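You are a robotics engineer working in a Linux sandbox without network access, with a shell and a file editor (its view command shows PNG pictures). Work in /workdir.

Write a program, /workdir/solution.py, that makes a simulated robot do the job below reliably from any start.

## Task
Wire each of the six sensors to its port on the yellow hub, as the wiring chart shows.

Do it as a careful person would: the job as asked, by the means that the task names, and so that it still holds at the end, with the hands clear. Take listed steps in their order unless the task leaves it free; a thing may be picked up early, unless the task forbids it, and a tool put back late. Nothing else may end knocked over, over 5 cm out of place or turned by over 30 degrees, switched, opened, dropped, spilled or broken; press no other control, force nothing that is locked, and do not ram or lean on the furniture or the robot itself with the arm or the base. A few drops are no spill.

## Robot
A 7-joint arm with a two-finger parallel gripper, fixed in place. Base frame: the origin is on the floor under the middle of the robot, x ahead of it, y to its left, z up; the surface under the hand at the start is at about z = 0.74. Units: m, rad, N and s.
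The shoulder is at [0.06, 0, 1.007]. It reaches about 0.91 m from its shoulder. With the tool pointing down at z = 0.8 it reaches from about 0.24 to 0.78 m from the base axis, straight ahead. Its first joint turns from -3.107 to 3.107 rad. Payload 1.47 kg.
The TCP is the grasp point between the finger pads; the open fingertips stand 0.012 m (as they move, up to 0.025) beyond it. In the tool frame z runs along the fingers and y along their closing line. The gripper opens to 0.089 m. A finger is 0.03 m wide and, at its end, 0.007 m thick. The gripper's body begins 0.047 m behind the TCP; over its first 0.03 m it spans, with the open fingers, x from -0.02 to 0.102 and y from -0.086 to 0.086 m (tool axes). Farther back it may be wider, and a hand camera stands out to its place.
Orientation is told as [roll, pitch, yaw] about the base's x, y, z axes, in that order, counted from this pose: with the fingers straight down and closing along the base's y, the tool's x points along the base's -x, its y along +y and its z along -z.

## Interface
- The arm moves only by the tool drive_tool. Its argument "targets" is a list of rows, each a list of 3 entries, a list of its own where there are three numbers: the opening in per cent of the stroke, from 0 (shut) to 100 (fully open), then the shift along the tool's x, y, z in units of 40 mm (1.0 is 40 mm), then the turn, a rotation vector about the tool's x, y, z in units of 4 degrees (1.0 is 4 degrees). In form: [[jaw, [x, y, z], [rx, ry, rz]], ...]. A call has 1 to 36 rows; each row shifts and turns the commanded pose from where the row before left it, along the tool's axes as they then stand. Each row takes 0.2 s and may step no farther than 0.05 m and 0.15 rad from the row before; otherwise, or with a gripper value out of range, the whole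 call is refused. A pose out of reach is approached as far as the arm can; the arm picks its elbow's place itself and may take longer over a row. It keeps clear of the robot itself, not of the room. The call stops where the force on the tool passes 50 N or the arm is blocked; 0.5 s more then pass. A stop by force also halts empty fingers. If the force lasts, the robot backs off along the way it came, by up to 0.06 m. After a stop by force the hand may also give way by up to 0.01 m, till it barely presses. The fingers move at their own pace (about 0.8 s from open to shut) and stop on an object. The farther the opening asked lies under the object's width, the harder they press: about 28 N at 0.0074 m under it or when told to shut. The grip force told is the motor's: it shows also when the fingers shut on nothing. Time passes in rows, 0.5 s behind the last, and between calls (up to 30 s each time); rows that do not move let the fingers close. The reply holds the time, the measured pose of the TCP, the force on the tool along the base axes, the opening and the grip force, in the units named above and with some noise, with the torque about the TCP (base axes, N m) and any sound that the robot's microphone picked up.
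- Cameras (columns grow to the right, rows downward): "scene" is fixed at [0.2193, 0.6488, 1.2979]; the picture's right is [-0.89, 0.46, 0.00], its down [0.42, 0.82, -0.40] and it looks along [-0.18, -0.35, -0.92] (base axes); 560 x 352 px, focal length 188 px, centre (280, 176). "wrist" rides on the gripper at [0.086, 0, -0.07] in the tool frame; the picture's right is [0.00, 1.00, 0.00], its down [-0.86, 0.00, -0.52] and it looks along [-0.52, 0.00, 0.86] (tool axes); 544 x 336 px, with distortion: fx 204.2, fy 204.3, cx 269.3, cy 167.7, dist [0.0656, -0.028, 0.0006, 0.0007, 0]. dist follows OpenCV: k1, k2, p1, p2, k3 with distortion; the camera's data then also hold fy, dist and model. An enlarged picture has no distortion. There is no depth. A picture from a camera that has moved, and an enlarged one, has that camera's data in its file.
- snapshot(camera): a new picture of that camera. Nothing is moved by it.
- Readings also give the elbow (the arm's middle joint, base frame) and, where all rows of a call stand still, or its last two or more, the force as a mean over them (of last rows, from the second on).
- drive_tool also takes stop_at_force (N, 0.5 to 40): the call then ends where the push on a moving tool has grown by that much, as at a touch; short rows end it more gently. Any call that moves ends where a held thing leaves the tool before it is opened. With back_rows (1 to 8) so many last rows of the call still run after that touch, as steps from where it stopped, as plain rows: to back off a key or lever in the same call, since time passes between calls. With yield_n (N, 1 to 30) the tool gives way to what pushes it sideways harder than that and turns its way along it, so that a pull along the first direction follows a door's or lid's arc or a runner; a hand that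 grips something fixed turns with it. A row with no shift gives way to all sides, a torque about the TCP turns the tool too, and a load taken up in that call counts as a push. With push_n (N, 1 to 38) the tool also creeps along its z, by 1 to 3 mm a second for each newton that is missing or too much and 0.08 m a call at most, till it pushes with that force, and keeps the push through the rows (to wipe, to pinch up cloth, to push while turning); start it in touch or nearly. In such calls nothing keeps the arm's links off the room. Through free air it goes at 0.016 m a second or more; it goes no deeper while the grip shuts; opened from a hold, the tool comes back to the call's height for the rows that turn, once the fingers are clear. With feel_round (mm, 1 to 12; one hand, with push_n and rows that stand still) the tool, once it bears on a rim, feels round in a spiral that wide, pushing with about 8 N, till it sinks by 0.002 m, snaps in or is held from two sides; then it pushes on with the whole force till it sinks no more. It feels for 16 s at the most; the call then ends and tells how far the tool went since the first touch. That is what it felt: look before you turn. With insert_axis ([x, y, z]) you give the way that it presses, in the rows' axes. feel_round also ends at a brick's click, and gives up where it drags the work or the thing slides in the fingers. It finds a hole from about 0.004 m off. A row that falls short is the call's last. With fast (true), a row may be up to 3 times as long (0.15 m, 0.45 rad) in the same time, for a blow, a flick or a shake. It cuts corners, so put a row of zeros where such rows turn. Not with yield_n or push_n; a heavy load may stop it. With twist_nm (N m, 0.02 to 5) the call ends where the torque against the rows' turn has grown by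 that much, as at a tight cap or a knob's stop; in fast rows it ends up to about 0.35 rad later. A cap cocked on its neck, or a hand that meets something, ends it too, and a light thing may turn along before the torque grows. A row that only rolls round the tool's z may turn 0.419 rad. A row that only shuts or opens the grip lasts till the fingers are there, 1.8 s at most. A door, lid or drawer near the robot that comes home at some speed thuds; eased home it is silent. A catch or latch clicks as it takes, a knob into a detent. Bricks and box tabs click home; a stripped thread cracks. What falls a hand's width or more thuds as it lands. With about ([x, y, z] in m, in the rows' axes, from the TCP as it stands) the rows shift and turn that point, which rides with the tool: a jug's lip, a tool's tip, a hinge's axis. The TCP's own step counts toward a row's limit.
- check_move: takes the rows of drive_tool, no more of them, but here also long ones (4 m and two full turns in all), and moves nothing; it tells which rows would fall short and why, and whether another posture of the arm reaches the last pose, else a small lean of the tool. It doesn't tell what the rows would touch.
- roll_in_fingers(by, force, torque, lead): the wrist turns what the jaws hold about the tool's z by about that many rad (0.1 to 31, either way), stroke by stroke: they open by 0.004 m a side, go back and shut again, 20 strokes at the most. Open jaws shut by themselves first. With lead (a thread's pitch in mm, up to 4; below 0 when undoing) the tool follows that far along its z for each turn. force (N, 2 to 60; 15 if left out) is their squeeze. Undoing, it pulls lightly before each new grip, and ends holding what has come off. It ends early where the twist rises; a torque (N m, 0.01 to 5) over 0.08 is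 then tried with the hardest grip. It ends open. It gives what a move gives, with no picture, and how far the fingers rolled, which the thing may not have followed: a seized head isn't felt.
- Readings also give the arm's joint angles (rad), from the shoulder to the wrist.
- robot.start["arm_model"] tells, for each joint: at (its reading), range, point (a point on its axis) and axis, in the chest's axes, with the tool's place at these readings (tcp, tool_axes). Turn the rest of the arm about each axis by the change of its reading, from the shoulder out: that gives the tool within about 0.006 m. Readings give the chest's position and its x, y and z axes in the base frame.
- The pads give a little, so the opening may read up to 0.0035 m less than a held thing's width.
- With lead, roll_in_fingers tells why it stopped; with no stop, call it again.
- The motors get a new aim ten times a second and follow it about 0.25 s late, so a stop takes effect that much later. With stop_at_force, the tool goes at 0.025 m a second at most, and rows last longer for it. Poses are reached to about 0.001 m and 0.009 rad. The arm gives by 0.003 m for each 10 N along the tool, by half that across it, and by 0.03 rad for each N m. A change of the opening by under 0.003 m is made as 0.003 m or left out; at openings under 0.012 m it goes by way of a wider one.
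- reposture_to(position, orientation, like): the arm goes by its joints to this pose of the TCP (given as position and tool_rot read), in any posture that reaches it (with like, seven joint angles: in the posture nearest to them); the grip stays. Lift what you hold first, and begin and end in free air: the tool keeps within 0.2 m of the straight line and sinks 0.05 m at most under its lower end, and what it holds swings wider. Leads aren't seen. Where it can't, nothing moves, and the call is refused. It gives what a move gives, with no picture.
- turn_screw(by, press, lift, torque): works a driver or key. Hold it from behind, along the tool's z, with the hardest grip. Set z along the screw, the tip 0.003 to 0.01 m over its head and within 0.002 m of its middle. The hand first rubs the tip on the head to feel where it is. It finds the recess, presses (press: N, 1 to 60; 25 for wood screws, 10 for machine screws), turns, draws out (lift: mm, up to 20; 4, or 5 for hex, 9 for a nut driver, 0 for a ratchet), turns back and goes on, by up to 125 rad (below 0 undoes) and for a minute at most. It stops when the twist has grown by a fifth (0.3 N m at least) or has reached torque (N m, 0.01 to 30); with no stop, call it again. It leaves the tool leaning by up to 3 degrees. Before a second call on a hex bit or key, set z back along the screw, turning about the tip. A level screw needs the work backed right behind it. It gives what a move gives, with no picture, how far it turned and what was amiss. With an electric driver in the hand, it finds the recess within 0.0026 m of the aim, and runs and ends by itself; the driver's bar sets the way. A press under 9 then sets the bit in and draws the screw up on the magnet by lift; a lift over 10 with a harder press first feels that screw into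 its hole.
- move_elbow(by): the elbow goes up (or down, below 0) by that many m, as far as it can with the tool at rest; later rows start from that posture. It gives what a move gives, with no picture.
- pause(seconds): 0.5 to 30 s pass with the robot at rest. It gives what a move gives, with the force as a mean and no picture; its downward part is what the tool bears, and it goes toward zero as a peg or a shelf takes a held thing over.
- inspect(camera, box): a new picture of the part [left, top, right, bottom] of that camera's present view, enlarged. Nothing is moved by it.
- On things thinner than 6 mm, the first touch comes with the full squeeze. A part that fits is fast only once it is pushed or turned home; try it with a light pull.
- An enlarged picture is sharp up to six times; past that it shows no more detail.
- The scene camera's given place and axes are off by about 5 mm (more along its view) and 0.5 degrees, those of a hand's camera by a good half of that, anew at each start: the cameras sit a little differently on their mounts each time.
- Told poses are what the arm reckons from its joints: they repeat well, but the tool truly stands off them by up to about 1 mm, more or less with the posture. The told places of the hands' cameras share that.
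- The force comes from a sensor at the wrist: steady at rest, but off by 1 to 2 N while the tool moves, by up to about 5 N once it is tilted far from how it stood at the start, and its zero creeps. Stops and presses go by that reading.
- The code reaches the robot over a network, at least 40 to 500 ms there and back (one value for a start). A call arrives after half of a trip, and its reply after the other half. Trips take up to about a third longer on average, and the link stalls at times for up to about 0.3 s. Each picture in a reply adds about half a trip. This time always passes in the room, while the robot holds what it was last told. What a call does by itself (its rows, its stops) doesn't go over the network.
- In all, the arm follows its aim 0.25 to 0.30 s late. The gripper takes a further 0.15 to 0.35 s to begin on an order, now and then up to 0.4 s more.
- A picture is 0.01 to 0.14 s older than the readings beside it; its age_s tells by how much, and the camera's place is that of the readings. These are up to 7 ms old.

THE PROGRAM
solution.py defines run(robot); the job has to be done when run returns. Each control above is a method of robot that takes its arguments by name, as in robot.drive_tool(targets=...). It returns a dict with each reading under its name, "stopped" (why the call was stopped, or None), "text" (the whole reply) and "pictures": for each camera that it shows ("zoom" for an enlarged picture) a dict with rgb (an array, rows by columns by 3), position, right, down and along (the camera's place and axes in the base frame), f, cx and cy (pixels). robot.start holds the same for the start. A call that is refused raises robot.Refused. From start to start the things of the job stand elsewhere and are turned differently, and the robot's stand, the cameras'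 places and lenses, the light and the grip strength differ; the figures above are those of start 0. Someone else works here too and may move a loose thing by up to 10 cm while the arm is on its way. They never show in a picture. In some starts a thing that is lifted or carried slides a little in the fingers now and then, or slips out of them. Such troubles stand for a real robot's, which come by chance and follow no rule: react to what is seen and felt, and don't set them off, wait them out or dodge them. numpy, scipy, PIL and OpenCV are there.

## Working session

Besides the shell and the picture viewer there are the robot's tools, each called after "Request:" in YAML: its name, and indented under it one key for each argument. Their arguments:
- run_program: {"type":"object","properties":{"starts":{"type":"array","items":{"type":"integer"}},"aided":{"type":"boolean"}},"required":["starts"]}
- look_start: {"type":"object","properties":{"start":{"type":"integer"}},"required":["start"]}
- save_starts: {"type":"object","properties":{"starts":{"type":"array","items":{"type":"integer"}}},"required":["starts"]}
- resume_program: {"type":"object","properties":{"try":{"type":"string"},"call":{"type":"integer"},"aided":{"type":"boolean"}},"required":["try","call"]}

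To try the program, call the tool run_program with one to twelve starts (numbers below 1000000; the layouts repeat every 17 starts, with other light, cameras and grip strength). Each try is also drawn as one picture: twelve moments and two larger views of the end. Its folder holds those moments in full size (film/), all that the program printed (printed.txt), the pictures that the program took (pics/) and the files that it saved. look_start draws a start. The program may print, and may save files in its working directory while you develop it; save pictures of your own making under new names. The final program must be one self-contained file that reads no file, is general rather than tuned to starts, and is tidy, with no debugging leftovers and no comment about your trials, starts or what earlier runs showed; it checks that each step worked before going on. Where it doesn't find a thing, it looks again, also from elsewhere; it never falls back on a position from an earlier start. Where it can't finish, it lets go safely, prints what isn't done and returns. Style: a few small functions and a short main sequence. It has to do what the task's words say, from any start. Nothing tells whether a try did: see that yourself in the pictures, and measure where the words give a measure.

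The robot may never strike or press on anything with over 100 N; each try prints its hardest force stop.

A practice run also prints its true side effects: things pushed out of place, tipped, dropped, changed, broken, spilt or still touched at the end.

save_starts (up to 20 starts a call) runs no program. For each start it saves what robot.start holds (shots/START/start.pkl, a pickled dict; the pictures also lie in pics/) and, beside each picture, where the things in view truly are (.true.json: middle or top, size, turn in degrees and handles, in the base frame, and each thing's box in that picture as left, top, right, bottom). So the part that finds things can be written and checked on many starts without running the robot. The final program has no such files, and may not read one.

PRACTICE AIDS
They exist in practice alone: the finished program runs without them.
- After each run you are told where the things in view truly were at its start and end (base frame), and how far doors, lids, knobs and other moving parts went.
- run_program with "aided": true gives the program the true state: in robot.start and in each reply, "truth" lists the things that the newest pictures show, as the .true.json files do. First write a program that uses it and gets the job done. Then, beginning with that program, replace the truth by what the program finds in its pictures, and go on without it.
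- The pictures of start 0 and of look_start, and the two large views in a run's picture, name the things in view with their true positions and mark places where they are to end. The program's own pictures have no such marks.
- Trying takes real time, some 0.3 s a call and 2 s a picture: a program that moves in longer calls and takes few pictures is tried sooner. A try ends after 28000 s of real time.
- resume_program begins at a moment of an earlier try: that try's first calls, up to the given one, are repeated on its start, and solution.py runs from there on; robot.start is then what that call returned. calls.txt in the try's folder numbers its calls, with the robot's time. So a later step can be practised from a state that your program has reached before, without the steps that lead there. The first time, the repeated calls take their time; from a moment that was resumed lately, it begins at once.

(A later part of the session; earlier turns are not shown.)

```bash
cd /workdir && ls && wc -l src/*.py dev/*.py && cat src/a_core.py src/b_model.py src/c_arm.py
```

```text
__pycache__
dev
mont.py
old
pics
runs
shots
solution.py
src
start0
v
   103 src/a_core.py
    72 src/b_model.py
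   147 src/c_arm.py
   200 src/d_view.py
   249 src/e_plug.py
    74 src/f_edge.py
   164 src/g_cord.py
   127 src/h_plan.py
    58 src/j_bench.py
   149 src/k_act.py
    87 dev/base.py
    15 dev/e1.py
     7 dev/e10.py
    24 dev/e11.py
    21 dev/e2.py
    22 dev/e3.py
    25 dev/e4.py
    17 dev/e5.py
    29 dev/e6.py
    53 dev/e7.py
    25 dev/e8.py
    23 dev/e9.py
    36 dev/load.py
    39 dev/off.py
     6 dev/t1.py
    10 dev/t10.py
     6 dev/t11.py
    16 dev/t12.py
    16 dev/t13.py
    13 dev/t14.py
     7 dev/t15.py
    17 dev/t2.py
    27 dev/t3.py
     6 dev/t4.py
     4 dev/t5.py
    21 dev/t6.py
     8 dev/t7.py
    26 dev/t8.py
    10 dev/t9.py
    69 dev/util.py
  2028 total
"""Wire the six sensors to the hub's ports, as the wiring chart shows."""
import itertools

import cv2
import numpy as np
from scipy.optimize import linear_sum_assignment
from scipy.spatial.distance import cdist
from scipy.spatial.transform import Rotation

MM = 1e-3
EX, EY, EZ = np.eye(3)
DOWN = np.diag([-1.0, 1.0, -1.0])


# ---------------------------------------------------------------- geometry

def unit(v):
    v = np.asarray(v, float)
    return v / np.maximum(np.linalg.norm(v, axis=-1, keepdims=True), 1e-12)


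def norm(v):
    return np.linalg.norm(v, axis=-1)


def turn(vector):
    return cv2.Rodrigues(np.asarray(vector, float))[0]


def turn_vector(matrix):
    return Rotation.from_matrix(matrix).as_rotvec()


def wrap(angle):
    return (angle + np.pi) % (2 * np.pi) - np.pi


def angle_between(a, b):
    return np.arccos(np.clip(np.sum(unit(a) * unit(b), -1), -1, 1))


def axes_from(z, x):
    """Right-handed axes (columns) with the given z, and x as near to the given one as can be."""
    z = unit(z)
    x = unit(x - z * (z @ x))
    return np.array([x, np.cross(z, x), z]).T


def grid(*ranges):
    return np.stack(np.meshgrid(*ranges, indexing="ij"), -1).reshape(-1, len(ranges))


class Pose:
    """A place p and axes R (columns); calling it maps local points to the outer frame."""

    def __init__(self, p, R):
        self.p, self.R = np.array(p, float), np.array(R, float)

    def __call__(self, points):
        return np.asarray(points) @ self.R.T + self.p

    def __matmul__(self, other):
        return Pose(self(other.p), self.R @ other.R)

    def local(self, points):
        return (np.asarray(points) - self.p) @ self.R

    def inverse(self):
        return Pose(-self.p @ self.R, self.R.T)

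    def moved(self, shift):
        return Pose(self.p + shift, self.R)

    def turned(self, vector, about):
        Q = turn(vector)
        return Pose(about + Q @ (self.p - about), Q @ self.R)

    def nudged(self, six):
        return Pose(self.p + six[:3], turn(six[3:]) @ self.R)


ORIGIN = Pose(np.zeros(3), np.eye(3))


def box_distance(points, boxes):
    """Signed distance of points to the nearest of some boxes [low corner, high corner]."""
    best = np.full(points.shape[:-1], np.inf)
    for low, high in boxes:
        out = np.maximum(low - points, points - high)
        best = np.minimum(best, norm(np.maximum(out, 0)) + np.minimum(out.max(-1), 0))
    return best


def boxes_hide(eye, points, boxes):
    """Whether a box lies on the line from the eye to each point."""
    step = points - eye
    step = 1 / np.where(np.abs(step) < 1e-9, 1e-9, step)
    hidden = np.zeros(points.shape[:-1], bool)
    for low, high in boxes:
        a, b = (low - eye) * step, (high - eye) * step
        enter, leave = np.minimum(a, b).max(-1), np.maximum(a, b).min(-1)
        hidden |= (enter < leave) & (enter < 1) & (leave > 0)
    return hidden


# ---------------------------------------------------------------- shapes of the things
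# Board frame: on the table under the hub's middle and under the row of sockets;
# x points from the sockets to the parking strip, z up.

TABLE_Z = 0.74
TOP = 46 * MM
STRIP_TOP = 20.5 * MM
PORTS = np.array([[0, y, 46] for y in (92.5, 55.5, 18.5, -18.5, -55.5, -92.5)]) * MM
SENSORS = np.array([[0, y, 46] for y in (275, 215, 155, -155, -215, -275)]) * MM
SOCKETS = np.vstack([PORTS, SENSORS])
HOLES = np.array([[75, side * y, 20.5] for side in (-1, 1) for y in (23, 77, 123, 177, 223, 277)]) * MM
RING_RADIUS, BORE_RADIUS, HOLE_RADIUS = 8.65 * MM, 3.1 * MM, 7.65 * MM
HOLE_DEPTH = 17 * MM
BLOCKS = np.array([[[-50, -115, -9], [20, 115, 46]],
                   [[-45, 128, -9], [20, 302, 46]],
                   [[-45, -302, -9], [20, -128, 46]],
                   [[-70, -315, -9], [30, 315, 5]],
                   [[63, -293, -9], [87, 293, 20.5]]]) * MM
FITTINGS = np.array([[[-80, 128, -9], [-45, 302, 44]],
                     [[-82, -302, -9], [-45, -128, 40]],
                     [[-30, -334, -9], [-10, 334, 6]],
                     [[65, -312, -9], [85, 312, 6]]]) * MM
TABLE = np.array([[[-2, -2, -1], [2, 2, 0]]], float)
SOLIDS = np.vstack([BLOCKS, FITTINGS, TABLE])
# Room taken by the chart's stand, a second stand and a box.
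FURNITURE = np.array([[[275, -240, 0], [500, 240, 500]],
                      [[220, 370, 0], [500, 800, 400]],
                      [[-110, 505, 0], [60, 800, 100]]]) * MM

# Plug frame: where the axes of the body and the boot meet; z away from the pin, x along the boot.
# Each part is (axis, outline as [place along the axis, radius]).
BODY = (2, np.array([[-15, 6.0], [-13, 6.9], [5.3, 6.9], [7.5, 5.9]]) * MM)
BOOT = (0, np.array([[0, 5.95], [11, 5.95], [14.5, 4.95], [17.5, 4.05], [20, 3.0]]) * MM)
COLLAR = (2, np.array([[-26.3, 6.0], [-25.3, 6.9], [-15.7, 6.9], [-15, 6.3]]) * MM)
PIN = (2, np.array([[-35, 1.2], [-33, 2.7], [-26, 2.7]]) * MM)
PARTS = (BODY, BOOT, COLLAR, PIN)
PIN_TIP = np.array([0, 0, -35]) * MM
BOOT_END = np.array([20, 0, 0]) * MM
SEATED = 26 * MM
CORD_RADIUS = 2 * MM
CORD_LENGTH = 0.325

# Tool frame.
TIP_Z = 25.3 * MM
PAD_HALF = 15.5 * MM
FULL_OPENING = 0.089
WRIST_CAMERA = np.array([0.086, 0, -0.07])


def finger_boxes(opening):
    """Plates, backings and knuckles of both fingers, in the tool frame."""
    drop = 13.0 * max(0.0, (opening - 0.025) / 0.064) ** 1.9
    half = opening / MM / 2
    right = np.array([[[-15.5, half, -15], [15.5, half + 7, 25.3]],
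                      [[-8.5, half + 7, -15], [8.5, half + 14, 17]],
                      [[-14, half + 2, -48], [14, half + 17, -15]],
                      [[-8, half + 17, -48], [8, half + 33, -27]]]) - [0, 0, drop]
    left = right[:, ::-1] * [0, -1, 0] + right * [1, 0, 1]
    return np.vstack([right, left]) * MM


def hand_boxes(opening):
    """The whole hand with its camera, in the tool frame."""
    link = 57 + opening / MM / 3
    fixed = np.array([[[-8, -link, -65], [8, link, -37]],
                      [[-25, -51, -80], [25, 51, -47]],
                      [[-38, -52, -210], [38, 52, -80]],
                      [[-60, -19, -122], [-30, 19, -78]],
                      [[30, -22, -135], [112, 22, -60]]]) * MM
    return np.vstack([finger_boxes(opening), fixed])


# ---------------------------------------------------------------- the arm

class Setback(Exception):
    """A step did not work; the scene has to be looked at anew."""


class Kinematics:
    """Joint model of the arm, used to keep to poses that it reaches with its elbow up."""

    FREE = [0, 1, 3, 4, 5, 6]

    def __init__(self, start):
        model, chest = start["arm_model"], np.array(start["chest position"])
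        self.at = np.array(model["at"])
        self.points = np.array(model["point"]) + chest
        self.axes = unit(model["axis"])
        self.tool = Pose(model["tcp"] + chest, Rotation.from_matrix(np.array(model["tool_axes"]).T).as_matrix())

    def forward(self, joints):
        R, t, points, axes = np.eye(3), np.zeros(3), [], []
        for point, axis, angle in zip(self.points, self.axes, joints - self.at):
            points.append(R @ point + t)
            axes.append(R @ axis)
            Q = turn(axis * angle)
            t, R = t + R @ (point - Q @ point), R @ Q
        return Pose(t, R) @ self.tool, np.array(points), np.array(axes)

    def solve(self, goal, joints):
        joints = np.array(joints, float)
        for _ in range(30):
            pose, points, axes = self.forward(joints)
            error = np.r_[goal.p - pose.p, 0.3 * cv2.Rodrigues(goal.R @ pose.R.T)[0].ravel()]
            if norm(error) < 3e-4:
                return joints
            J = np.vstack([np.cross(axes, pose.p - points).T, 0.3 * axes.T])[:, self.FREE]
            step = J.T @ np.linalg.solve(J @ J.T + 1e-4 * np.eye(6), error)
            joints[self.FREE] += step * min(1, 0.5 / np.abs(step).max())
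        return None

    def posture(self, goal):
        """Elbow-up joint angles for a pose, or None where there are no comfortable ones."""
        wrist = goal.p - 0.25 * goal.R[:, 2] - self.points[0]
        heading = np.arctan2(wrist[1], wrist[0])
        if norm(wrist) > 0.8:
            return None
        roll = wrap(heading - split_tilt(goal.R)[1] + np.pi)
        joints = self.solve(goal, [heading, 0.4, 0, 1.6, 0, 1.2, roll])
        if joints is None:
            return None
        joints[6] = wrap(joints[6])
        return joints if self.comfortable(joints) else None

    @staticmethod
    def comfortable(joints):
        return 0.6 < joints[3] < 3.0 and abs(joints[4]) < 2.2 and 0.15 < joints[5] < 2.7


def split_tilt(R):
    """A tool orientation as a level turn vector (its lean) and a heading about the vertical."""
    lean = unit(np.cross(-EZ, R[:, 2])) * angle_between(-EZ, R[:, 2])
    upright = turn(-lean) @ R @ DOWN
    return lean, np.arctan2(upright[1, 0], upright[0, 0])


def join_tilt(lean, heading):
    return turn(lean) @ turn(EZ * heading) @ DOWN


class Arm:
    """Moves the tool along poses given in a working frame."""

    def __init__(self, robot):
        self.robot, self.frame = robot, ORIGIN
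        self.model = Kinematics(robot.start)
        self.note(robot.start)
        self.jaw = min(self.opening, FULL_OPENING)

    def note(self, reply):
        self.reply = reply
        self.told = Pose(reply["position"], Rotation.from_euler("xyz", reply["tool_rot"]).as_matrix() @ DOWN)
        self.joints = np.array(reply["joint angles"])
        self.opening = reply["opening"]
        self.force = np.array(reply["ft_force"])
        return reply

    @property
    def pose(self):
        return self.frame.inverse() @ self.told

    def posture(self, pose):
        return self.model.posture(self.frame @ pose)

    def reaches(self, *poses):
        return all(self.posture(pose) is not None for pose in poses)

    def rows(self, poses, step):
        rows, last, jaw = [], self.pose, 100 * self.jaw / FULL_OPENING
        for pose in poses:
            spin, shift = turn_vector(last.R.T @ pose.R), pose.p - last.p
            count = int(max(1, np.ceil(norm(shift) / step), np.ceil(norm(spin) / 0.145)))
            for k in range(count):
                R = last.R @ turn(spin * k / count)
                rows.append([jaw, (shift @ R / count / 0.04).tolist(), (spin / count / np.radians(4)).tolist()])
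            last = pose
        return rows

    def drive(self, rows, **options):
        """Run rows; True if they all ran."""
        for k in range(0, len(rows), 36):
            if self.note(self.robot.drive_tool(targets=rows[k:k + 36], **options))["stopped"]:
                return False
        return True

    def move(self, *poses, step=0.045, **options):
        return self.drive(self.rows(poses, step), **options)

    def shift(self, vector, **options):
        return self.move(self.pose.moved(vector), **options)

    def grip(self, opening):
        self.jaw = float(np.clip(opening, 0, FULL_OPENING))
        self.move(self.pose)

    def route(self, *goals):
        """Poses from here through the goals that turn the way round that the last joint allows."""
        poses, start, roll = [], self.pose, self.joints[6]
        for goal in goals:
            (lean0, heading0), (lean1, heading1) = split_tilt(start.R), split_tilt(goal.R)
            sweep, end = wrap(heading1 - heading0), self.posture(goal)
            if end is not None:
                sweep += 2 * np.pi * np.round((roll - end[6] - sweep) / (2 * np.pi))
            count = int(max(1, np.ceil(np.hypot(sweep, norm(lean1 - lean0)) / 0.135), np.ceil(norm(goal.p - start.p) / 0.045)))
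            poses += [Pose(start.p + (goal.p - start.p) * s, join_tilt(lean0 + (lean1 - lean0) * s, heading0 + sweep * s))
                      for s in np.arange(1, count + 1) / count]
            start, roll = goal, roll - sweep if end is None else end[6]
        return poses

    def travel(self, goal, height, **options):
        """Go to a pose by way of the given height."""
        goals = [pose.moved(EZ * (height - pose.p[2])) for pose in (self.pose, goal) if pose.p[2] < height - MM]
        return self.move(*self.route(*goals, goal), **options)

    def raise_elbow(self):
        if abs(self.joints[2]) > 0.45:
            self.note(self.robot.move_elbow(by=0.2))
```

View /workdir/runs/016_start3/sheet.png

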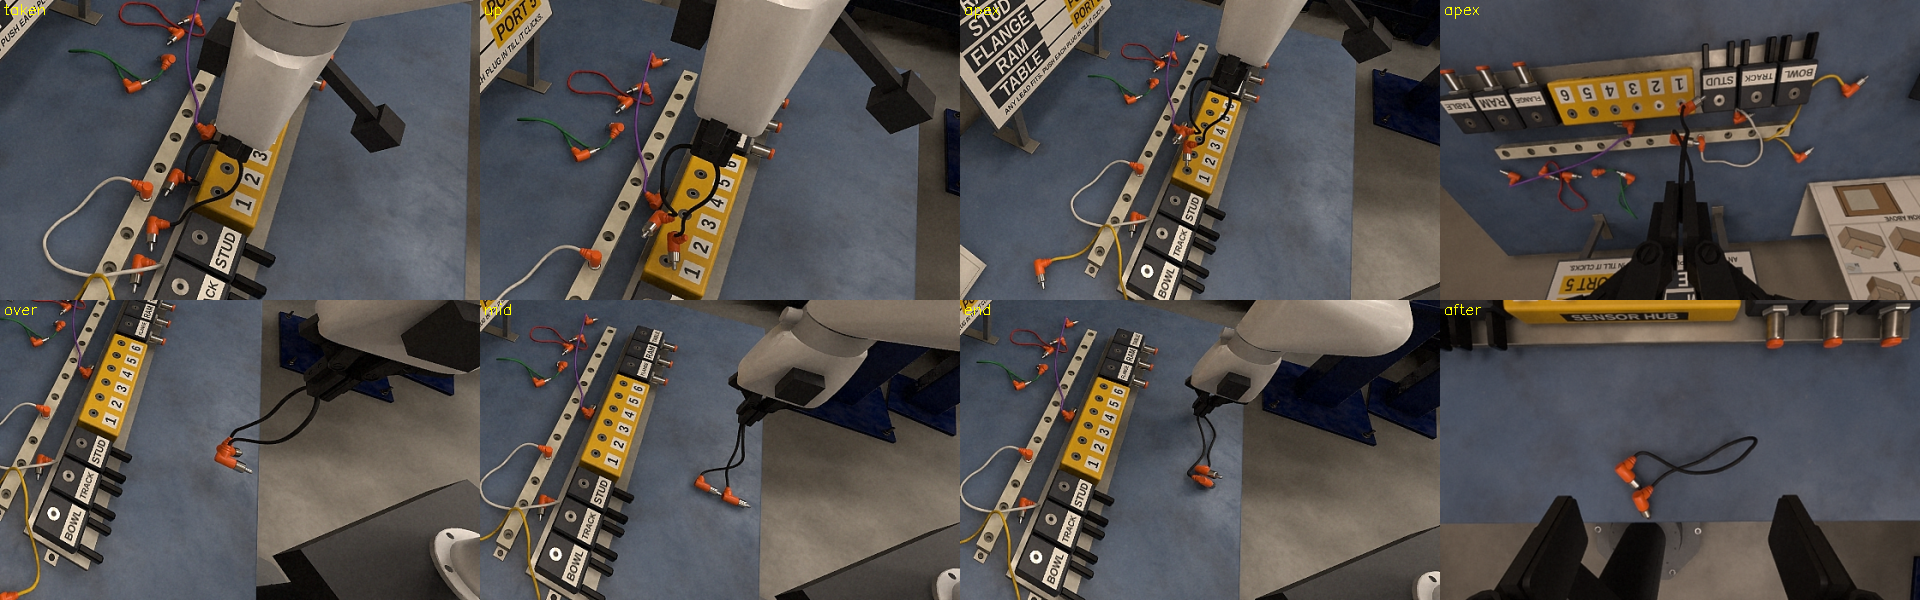

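View /workdir/runs/017_start5/sheet.png

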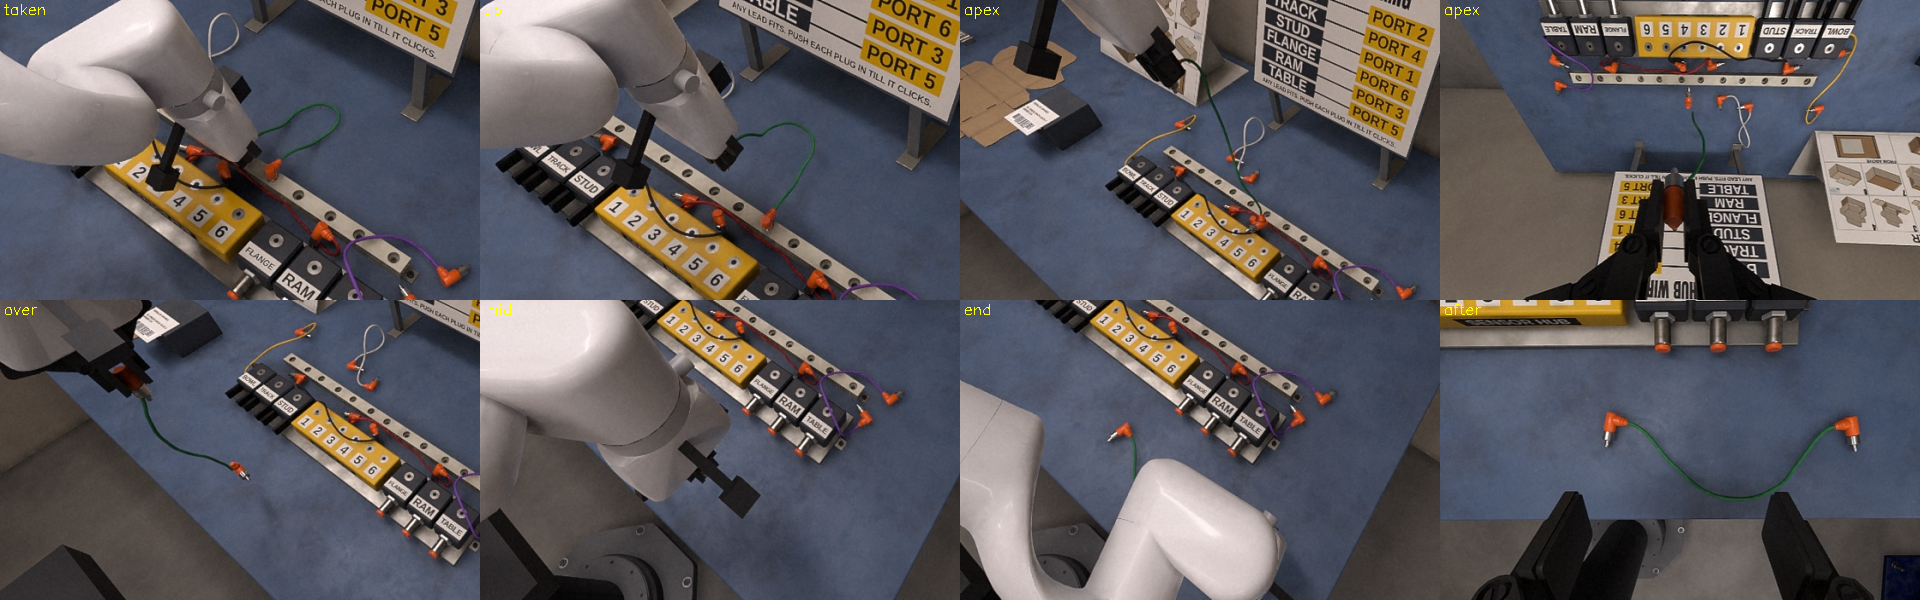

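```bash
cd /workdir && cat src/d_view.py src/e_plug.py
```

```text
# ---------------------------------------------------------------- pictures

class View:
    """An undistorted picture with its camera, and the hand as it stood then."""

    def __init__(self, picture, hand=ORIGIN, opening=0.0):
        self.rgb = picture["rgb"]
        self.f, self.centre = picture["f"], np.array([picture["cx"], picture["cy"]])
        axes = np.array([picture["right"], picture["down"], picture["along"]]).T
        self.told = self.camera = Pose(picture["position"], Rotation.from_matrix(axes).as_matrix())
        self.told_hand, self.hand, self.opening = hand, hand, opening
        self.cache = {}

    def placed(self, frame, mount):
        """Express the view in a frame, with the camera set right by how it truly sits on the hand."""
        self.camera, self.hand = frame.inverse() @ self.told @ mount, frame.inverse() @ self.told_hand
        return self

    def project(self, points):
        local = self.camera.local(points)
        return self.centre + self.f * local[..., :2] / np.maximum(local[..., 2:], 1e-3)

    def rays(self, pixels):
        flat = (np.asarray(pixels) - self.centre) / self.f
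        return unit(np.concatenate([flat, np.ones(flat.shape[:-1] + (1,))], -1)) @ self.camera.R.T

    def pixel_size(self, points):
        return self.camera.local(points)[..., 2] / self.f

    def shows(self, points, margin=0):
        pixels = self.project(points)
        return ((pixels >= margin) & (pixels <= np.array(self.rgb.shape[1::-1]) - 1 - margin)).all(-1)

    def sample(self, image, points):
        """Values of an image of this view at some points in space."""
        pixels = self.project(points).astype(np.float32).reshape(-1, 2)
        count = len(pixels)
        pixels = np.resize(pixels, (-(-count // 1024), 1024, 2))
        values = cv2.remap(image, pixels, None, cv2.INTER_LINEAR, borderMode=cv2.BORDER_REPLICATE)
        return values.reshape((-1,) + image.shape[2:])[:count].reshape(np.shape(points)[:-1] + image.shape[2:])

    def behind_fingers(self, points):
        boxes = finger_boxes(self.opening) + np.array([[-MM], [MM]])
        return boxes_hide(self.hand.local(self.camera.p), self.hand.local(points), boxes)

    def sees(self, points):
        """Whether points are in the picture and hidden neither by the board nor by the fingers."""
        behind_board = boxes_hide(self.camera.p, points, BLOCKS + np.array([[MM], [-MM]]))
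        return self.shows(points) & ~behind_board & ~self.behind_fingers(points)

    def smooth(self):
        if "smooth" not in self.cache:
            self.cache["smooth"] = cv2.GaussianBlur(self.rgb.astype(np.float32), (0, 0), 0.7)
        return self.cache["smooth"]


class Eyes:
    """Takes enlarged pictures with the wrist camera, in the arm's working frame."""

    def __init__(self, robot, arm):
        self.robot, self.arm = robot, arm
        self.lens = robot.start["pictures"]["wrist"]
        self.seat = arm.told.inverse() @ View(self.lens).told
        self.mount = ORIGIN

    def look_at(self, point, zoom):
        lens, size = self.lens, np.array(self.lens["rgb"].shape[1::-1])
        local = (self.arm.pose @ self.seat @ self.mount).local(point)
        flat = local[:2] / max(local[2], 1e-3)
        square = min(flat @ flat, 2.0)
        k1, k2 = lens.get("dist", [0, 0])[:2]
        pixel = np.array([lens["cx"], lens["cy"]]) + lens["f"] * flat * (1 + k1 * square + k2 * square ** 2)
        half = size / zoom / 2
        pixel = np.clip(pixel, half, size - half)
        reply = self.robot.inspect(camera="wrist", box=np.r_[pixel - half, pixel + half].tolist())
        return View(reply["pictures"]["zoom"], self.arm.told, self.arm.opening).placed(self.arm.frame, self.mount)


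def colour_terms(rgb):
    """Hue on the red-to-yellow scale (0 red, 1 yellow), warm saturation and brightness."""
    red, green, blue = np.moveaxis(rgb, -1, 0)
    return (green - blue) / np.maximum(red - blue, 1), (red - blue) / (red + 12), rgb.mean(-1)


# ---------------------------------------------------------------- the board

def board_pose(x, y, z, heading):
    return Pose([x, y, z], turn(EZ * heading))


def find_board(view):
    """Rough pose of the board: a yellow hub with labels, dark sensors at both ends, a light strip beside it."""
    hue, warm, light = colour_terms(view.smooth())
    yellow = ((hue > 0.45) & (hue < 0.95) & (warm > 0.4)).astype(np.float32)
    level = np.log(light + 10).astype(np.float32)
    pale = np.where(yellow > 0, 0, np.clip(level - np.median(level), -0.7, 0.7)).astype(np.float32)
    hub = grid([-46, -12, 14], np.linspace(-110, 110, 12), [46]) * MM
    sensors = grid([-12, 14], np.r_[-295:-130:15, 135:300:15], [46]) * MM
    labels = np.vstack([SOCKETS, SENSORS + EY * 0.018, SENSORS - EY * 0.018]) - EX * 0.021
    strip = grid([67, 83], np.linspace(-285, 285, 16), [20]) * MM
    around = grid([48, 102], np.linspace(-285, 285, 16), [8]) * MM
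    beyond = np.vstack([sensors, around])

    def score(states):
        def mean(image, points):
            c, s = np.cos(states[:, 2:]), np.sin(states[:, 2:])
            world = np.stack([states[:, :1] + c * points[:, 0] - s * points[:, 1],
                              states[:, 1:2] + s * points[:, 0] + c * points[:, 1],
                              TABLE_Z + points[:, 2] + 0 * c], -1)
            return (view.sample(image, world) * view.shows(world)).mean(1)
        return (2 * mean(yellow, hub) - 2 * mean(yellow, beyond) + mean(pale, labels) - mean(pale, sensors)
                + mean(pale, strip) - mean(pale, around))

    places = grid(np.arange(-0.9, 0.95, 0.012), np.arange(-0.9, 0.95, 0.012), [TABLE_Z + TOP])
    blurred = cv2.dilate(yellow, np.ones((5, 5)))
    places = places[view.shows(places) & (view.sample(blurred, places) > 0.5) & (norm(places[:, :2]) < 0.95)]
    if not len(places):
        return None, 0.0
    best = []
    for heading in np.radians(np.arange(0, 360, 4)):
        states = np.c_[places[:, :2], np.full(len(places), heading)]
        scores = score(states)
        best.append((scores.max(), states[scores.argmax()]))
    states = np.array([state for _, state in sorted(best, key=lambda b: -b[0])[:4]])
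    for scale in (1, 0.3):
        steps = np.arange(-4, 5) * scale
        states = (states[:, None] + grid(steps * 3 * MM, steps * 3 * MM, steps * 0.01)).reshape(-1, 3)
        scores = score(states)
        states = states[[scores.argmax()]]
    x, y, heading = states[0]
    return board_pose(x, y, TABLE_Z, heading), scores.max()


def find_circle(view, centre, radius, search):
    """Pixel of the middle of a level circle that lies within search of centre, or None."""
    cell = 0.25 * MM
    size, reach = int((radius + search + MM) / cell), int(search / cell)
    steps = np.arange(-size, size + 1) * cell
    patch = view.sample(view.smooth(), centre + grid(steps, steps, [0]).reshape(len(steps), -1, 3))
    slope_x, slope_y = np.gradient(cv2.GaussianBlur(np.log(patch + 15), (0, 0), 1.0), axis=(0, 1))
    edges = []
    for angle in np.arange(32) * np.pi / 16:
        c, s = np.float32(np.cos(angle)), np.float32(np.sin(angle))
        at = (float(size + radius / cell * s), float(size + radius / cell * c))
        radial = cv2.getRectSubPix(slope_x * c + slope_y * s, (2 * reach + 1,) * 2, at)
        edges.append(norm(radial))
    total = np.sqrt(edges).mean(0)
    i, j = np.unravel_index(total.argmax(), total.shape)
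    if min(i, j) == 0 or max(i, j) == 2 * reach or np.percentile(np.array(edges)[:, i, j], 20) < 0.02:
        return None
    offset = [i - reach + peak_offset(total[i - 1:i + 2, j]), j - reach + peak_offset(total[i, j - 1:j + 2]), 0]
    return view.project(centre + np.array(offset) * cell)


def peak_offset(three):
    return 0.5 * (three[0] - three[2]) / min(three[0] - 2 * three[1] + three[2], -1e-9)


def robust_fit(residuals, values, scale, rounds=8):
    """Gauss-Newton fit that gives outliers little weight."""
    values = np.array(values, float)
    for _ in range(rounds):
        r = residuals(values)
        J = np.array([(residuals(values + step) - r) / 1e-5 for step in np.eye(len(values)) * 1e-5]).T
        weight = 1 / np.sqrt(1 + (r / scale) ** 2)
        values -= np.linalg.lstsq(J * weight[:, None], r * weight, rcond=None)[0]
    return values


def calibrate(views, board):
    """Fit the board's pose and the camera's seat on the hand to the sockets and holes in the views."""
    marks = [(p, RING_RADIUS) for p in SOCKETS] + [(p, HOLE_RADIUS) for p in HOLES]

    def poses(values):
        return board.nudged(values[:6]), ORIGIN.nudged(values[6:])

    def errors(values):
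        fitted, mount = poses(values)
        return np.vstack([(view.placed(fitted, mount).project(points) - pixels) * view.pixel_size(points)[:, None]
                          for view, points, pixels in found])

    values, prior = np.zeros(12), np.array([0.002, 0.002, 0.1] + [0.02, 0.02, 0.002] + [0.05] * 3 + [0.02] * 3)
    for search, scale in ((9 * MM, 1.5 * MM), (3 * MM, 0.4 * MM)):
        fitted, mount = poses(values)
        found = []
        for view in views:
            view.placed(fitted, mount)
            seen = [(p, find_circle(view, p, radius, search)) for p, radius in marks
                    if view.shows(p, (radius + search) / view.pixel_size(p)) and view.sees(p + EZ * MM)]
            seen = [(p, pixel) for p, pixel in seen if pixel is not None]
            if seen:
                found.append((view, np.array([p for p, _ in seen]), np.array([pixel for _, pixel in seen])))
        if sum(len(points) for _, points, _ in found) < 20:
            raise Setback("too few sockets seen")
        values = robust_fit(lambda v: np.r_[errors(v).ravel(), v * prior], values, scale)
    if np.median(norm(errors(values))) > 0.7 * MM:
        raise Setback("the sockets do not fit the board")
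    return poses(values)


# ---------------------------------------------------------------- finding plugs

class Orange:
    """The orange of a view: its depth from the edge in pixels, its outline, and the bare table around it."""

    def __init__(self, view):
        rgb = view.smooth()
        hue, warm, _ = colour_terms(rgb)
        redness = rgb[..., 0] - rgb[..., 1]
        tinted = (hue > 0.33 * warm - 0.10) & (hue < 0.45) & (warm > 0.2)
        core = cv2.morphologyEx((tinted & (warm > 0.42) & (redness > 18)).astype(np.uint8), cv2.MORPH_OPEN, np.ones((3, 3)))
        level = cv2.dilate(redness * core, np.ones((5, 5)))
        share = np.where(level > 0, redness / np.maximum(level, 1), 0) * ((hue > 0.33 * warm - 0.13) & (hue < 0.5))
        fine = (cv2.resize(share.astype(np.float32), None, fx=2, fy=2) > 0.52).astype(np.uint8)
        fine |= cv2.resize(cv2.erode(core, np.ones((3, 3))), None, fx=2, fy=2, interpolation=cv2.INTER_NEAREST)
        signed = (cv2.distanceTransform(fine, cv2.DIST_L2, 5) - cv2.distanceTransform(1 - fine, cv2.DIST_L2, 5)) / 2
        self.depth = np.clip(cv2.resize(signed, None, fx=0.5, fy=0.5, interpolation=cv2.INTER_AREA), -99, 99)
        contours = [c[::2, 0] for c in cv2.findContours(fine, cv2.RETR_LIST, cv2.CHAIN_APPROX_NONE)[0] if len(c) > 16]
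        pixels = np.vstack(contours + [np.zeros((0, 2))]) / 2 - 0.25
        pixels = pixels[((pixels > 1) & (pixels < np.array(rgb.shape[1::-1]) - 2)).all(1)]
        self.outline = pixels
        self.table = ((rgb[..., 2] > 1.08 * rgb[..., 0] + 3) & (rgb[..., 1] > rgb[..., 0] + 2)
                      & (rgb[..., 2] > 0.95 * rgb[..., 1]) & (rgb[..., 2] > 30)).astype(np.float32)

    @staticmethod
    def of(view):
        if "orange" not in view.cache:
            view.cache["orange"] = Orange(view)
        return view.cache["orange"]


FAN = np.arange(24) * np.pi / 12


def silhouette(plug, eyes, rays, parts=(BODY, BOOT)):
    """How far rays pass outside the plug, and the slope of that by the plug's shift and turn."""
    best, slopes = np.full(len(rays), np.inf), np.zeros((len(rays), 6))
    every, offset = np.arange(len(rays)), eyes - plug.p
    for index, outline in parts:
        axis = plug.R[:, index]
        across = unit(np.cross(rays, axis))
        along = np.cross(rays, across)
        lift = np.outer(along @ axis, np.sin(FAN))
        support = lift[..., None] * outline[:, 0] + np.sqrt(np.maximum(1 - lift ** 2, 0))[..., None] * outline[:, 1]
        gaps = np.outer((across * offset).sum(1), np.cos(FAN)) + np.outer((along * offset).sum(1), np.sin(FAN)) - support.max(2)
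        k = gaps.argmax(1)
        normal = across * np.cos(FAN[k, None]) + along * np.sin(FAN[k, None])
        height, radius = outline[support[every, k].argmax(1)].T
        touch = height[:, None] * axis + radius[:, None] * unit(normal - np.outer(normal @ axis, axis))
        nearer = gaps[every, k] < best
        best[nearer] = gaps[every, k][nearer]
        slopes[nearer] = -np.c_[normal, np.cross(touch, normal)][nearer]
    return best, slopes


def outline_rays(views, centre, count, others=()):
    """Rays through the orange outline round a place, without those that belong to other plugs."""
    eyes, rays = [np.zeros((0, 3))], [np.zeros((0, 3))]
    for view in views:
        pixels = Orange.of(view).outline
        pixels = pixels[norm(pixels - view.project(centre)) * view.pixel_size(centre) < 27 * MM]
        pixels = pixels[::max(1, len(pixels) // count)]
        rays.append(view.rays(pixels))
        eyes.append(np.tile(view.camera.p, (len(pixels), 1)))
    eyes, rays = np.vstack(eyes), np.vstack(rays)
    for other in others:
        if norm(other.p - centre) < 0.08:
            free = silhouette(other, eyes, rays)[0] > MM
            eyes, rays = eyes[free], rays[free]
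    return eyes, rays


def fit_plug(plug, eyes, rays, scales):
    for scale in scales:
        gaps, slopes = silhouette(plug, eyes, rays)
        weight = 1 / (1 + (gaps / np.where(gaps > 0, 1.5 * scale, scale)) ** 2) ** 2
        normal = slopes.T @ (slopes * weight[:, None]) + np.diag([0.1] * 3 + [3e-5] * 3)
        plug = plug.nudged(-1.3 * np.linalg.solve(normal, slopes.T @ (gaps * weight)))
    return plug


def part_distance(points, parts):
    """Rough distance of points in the plug's frame from some of its parts."""
    best = np.inf
    for index, outline in parts:
        along = points[..., index]
        radial = np.sqrt(np.maximum((points ** 2).sum(-1) - along ** 2, 0)) - np.interp(along, *outline.T)
        beyond = np.maximum(outline[0, 0] - along, along - outline[-1, 0])
        best = np.minimum(best, np.hypot(np.maximum(radial, 0), np.maximum(beyond, 0)) + np.minimum(np.maximum(radial, beyond), 0))
    return best


def plug_skin(parts, spacing):
    """Points on the surface of parts of a plug."""
    points = []
    for index, outline in parts:
        for along in np.linspace(outline[0, 0], outline[-1, 0], int(np.ptp(outline[:, 0]) / spacing) + 2):
            radius = np.interp(along, *outline.T)
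            angles = np.linspace(0, 2 * np.pi, max(4, int(2 * np.pi * radius / spacing)), endpoint=False)
            points.append(np.roll(np.c_[np.full(len(angles), along), radius * np.cos(angles), radius * np.sin(angles)], index, 1))
    return np.vstack(points)


ORANGE_SKIN = plug_skin((BODY, BOOT), 2.5 * MM) * 0.95
METAL_SKIN = plug_skin((COLLAR, PIN), 3 * MM) * [0.7, 0.7, 0.97]
PLUG_SKIN = plug_skin((BODY, BOOT, COLLAR, PIN), 2.5 * MM)
PLUG_CORE = np.array([[0, 0, 1.5, 7], [0, 0, -4, 7], [0, 0, -9.5, 7], [7, 0, 0, 6], [12, 0, 0, 5.5], [17, 0, 0, 3.8]]) * MM
TURNS = Rotation.random(120, random_state=0).as_matrix()


def plug_score(plug, views, eyes, rays):
    """How well a plug at this pose explains the views: about 1 for a clear one, under 0.3 for none."""
    gaps = silhouette(plug, eyes, rays)[0]
    outline = np.exp(-(gaps / (0.6 * MM)) ** 2).sum()
    seen = orange = bare = metal = 0.0
    for view in views:
        skin, shaft, look = plug(ORANGE_SKIN), plug(METAL_SKIN), Orange.of(view)
        visible = view.sees(skin)
        seen += visible.mean()
        orange += (visible & (view.sample(look.depth, skin) > -0.5)).mean()
        bare += (visible * view.sample(look.table, skin)).mean()
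        metal += (view.sees(shaft) * view.sample(look.table, shaft)).mean()
    if seen < 1.2:
        return 0.0
    sunk = max(0.0, -box_distance(plug(ORANGE_SKIN), SOLIDS[[0, 1, 2, 4, -1]]).min() - 1.5 * MM)
    sunk += max(0.0, -plug(PIN_TIP)[2])
    own = np.exp(-(np.maximum(gaps, 0) / (4 * MM)) ** 2).sum()
    return (0.6 * orange - 3 * bare - 0.3 * metal) / seen + 0.5 * outline / (own + 5) - sunk / (10 * MM)


def plug_places(views):
    """Places that lie deep inside orange in most views that see them, the likeliest first."""
    places = []
    heights = np.arange(4, 110, 1.5) * MM
    for view in views:
        depth = Orange.of(view).depth
        ridge = (depth >= cv2.dilate(depth, np.ones((5, 5))) - 0.25) & (depth * view.camera.p[2] / view.f > 2.5 * MM)
        pixels = np.argwhere(ridge)[:, ::-1]
        pixels = pixels[np.unique(pixels // 5, axis=0, return_index=True)[1]]
        rays = view.rays(pixels)
        places.append(view.camera.p + rays[:, None] * ((heights - view.camera.p[2]) / rays[:, 2:])[..., None])
    places = np.vstack(places).reshape(-1, 3)
    places = places[box_distance(places, SOLIDS) > 2 * MM]
    total, count, eyes = np.zeros(len(places)), np.zeros(len(places)), []
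    for view in views:
        visible = view.sees(places)
        depth = view.sample(Orange.of(view).depth, places) * view.pixel_size(places)
        total += visible * np.clip(depth / (6 * MM), -0.7, 1.1)
        count += visible
        eyes.append(visible[:, None] * unit(places - view.camera.p))
    spread = count - norm(np.sum(eyes, 0))
    score = np.where(spread > 0.01, total / (count + 0.5), 0)
    order = np.argsort(-score)
    return places[order[score[order] > 0.25]]


def views_of(views, place, most=5):
    """The views that show a place best, one from each standpoint."""
    ranked = sorted((v for v in views if v.sees(place[None])[0]),
                    key=lambda v: (not v.shows(place, 20 * MM / v.pixel_size(place)), v.pixel_size(place)))
    chosen = []
    for view in ranked:
        if all(norm(view.camera.p - other.camera.p) > 0.01 for other in chosen):
            chosen.append(view)
    return chosen[:most]


def fit_many(places, turns, eyes, rays, scales):
    """Fit a plug made of balls to the rays, from many poses at once; gives the poses and how well each does."""
    side = unit(np.cross(rays, EX + 0.1 * EY))
    flat = np.stack([side, np.cross(rays, side)], 1).astype(np.float32)
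    origin = np.einsum("nij,nj->ni", flat, eyes - places[0]).astype(np.float32)
    shifts, every = places - places[0], np.arange(len(places))[:, None]
    for scale in scales:
        arms = np.einsum("hij,kj->hki", turns, PLUG_CORE[:, :3])
        away = origin - ((arms + shifts[:, None]).astype(np.float32) @ flat.reshape(-1, 3).T).reshape(arms.shape[:2] + origin.shape)
        gaps = np.hypot(away[..., 0], away[..., 1]) - PLUG_CORE[:, 3:].astype(np.float32)
        k = gaps.argmin(1)
        gaps, away = gaps[every, k, np.arange(len(rays))], unit(away[every, k, np.arange(len(rays))])
        normal = away[..., :1] * flat[:, 0] + away[..., 1:] * flat[:, 1]
        slopes = np.concatenate([normal, np.cross(arms[every, k], normal)], -1)
        weight = 1 / (1 + (gaps / scale) ** 2) ** 1.5
        weighted = (slopes * weight[..., None]).transpose(0, 2, 1)
        steps = 1.3 * np.linalg.solve(weighted @ slopes + np.diag([0.5] * 3 + [1e-4] * 3), weighted @ gaps[..., None])[..., 0]
        shifts, turns = shifts + steps[:, :3], Rotation.from_rotvec(steps[:, 3:]).as_matrix() @ turns
    return shifts + places[0], turns, weight.mean(1)


def search_plug(views, place, others):
    """The best pose for a plug that has some part at this place, with its score."""
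    eyes, rays = outline_rays(views, place, 130 // len(views), others)
    if len(rays) < 20:
        return None, 0.0
    places, turns, merit = fit_many(place - TURNS @ np.array([3, 0, -3]) * MM, TURNS, eyes, rays,
                                    np.array([5, 4, 3, 3, 2, 2, 1.5, 1.5, 1.2]) * MM)
    cores = places[:, None] + np.einsum("hij,kj->hki", turns, PLUG_CORE[:, :3])
    for view in views:
        depth = view.sample(Orange.of(view).depth, cores) * view.pixel_size(place)
        merit -= np.clip(PLUG_CORE[:, 3] - depth, 0, 8 * MM).mean(-1) / (20 * MM * len(views))
    starts = []
    for k in np.argsort(-merit):
        if len(starts) < 6 and all(norm(cores[k] - cores[other]).max() > 5 * MM for other in starts):
            starts.append(k)
    fits = [fit_plug(Pose(places[k], turns[k]), eyes, rays, np.array([2, 1.5, 1.2, 1, 0.8, 0.8]) * MM) for k in starts]
    return refine_plug(max(fits, key=lambda fit: plug_score(fit, views, eyes, rays)), views, others)


def refine_plug(plug, views, others):
    eyes, rays = outline_rays(views, plug.p, 110, others)
    plug = fit_plug(plug, eyes, rays, np.array([1.5, 1, 1, 0.7, 0.7, 0.5, 0.5, 0.5]) * MM)
    return plug, plug_score(plug, views, eyes, rays)


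def orange_share(plug, views):
    """How much of a plug at this pose shows as orange in the views."""
    skin = plug(ORANGE_SKIN)
    seen = [view.sees(skin) for view in views]
    return sum((s & (v.sample(Orange.of(v).depth, skin) > -1)).sum() for v, s in zip(views, seen)) / (np.sum(seen) + 10)


def unexplained(places, plug, views):
    """The places that do not owe their orange to this plug."""
    near, chosen = norm(places - plug.p) < 0.05, views_of(views, plug.p)
    hits = np.zeros(len(places))
    for view in chosen:
        hits[near] += silhouette(plug, np.tile(view.camera.p, (near.sum(), 1)), unit(places[near] - view.camera.p))[0] < MM
    return places[hits < max(2, len(chosen) - 1)]


def find_plugs(views, known):
    """Poses of the plugs in the views, other than the known ones."""
    places, found = plug_places(views), list(known)
    for plug in known:
        places = unexplained(places, plug, views)
    for _ in range(50):
        if not len(places):
            break
        place = places[0]
        chosen = views_of(views, place)
        fresh = [v for v in chosen if all(silhouette(p, v.camera.p[None], unit(place - v.camera.p)[None])[0][0] > 0 for p in found)]
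        if len(fresh) >= 2:
            plug, score = search_plug(chosen, place, found)
            if score > 0.45 and all(part_distance(p.local(plug(PLUG_CORE[:, :3])), (BODY, BOOT)).min() > MM for p in found):
                found.append(plug)
                places = unexplained(places, plug, views)
        places = places[norm(places - place) > 6 * MM]
    return found[len(known):]
```

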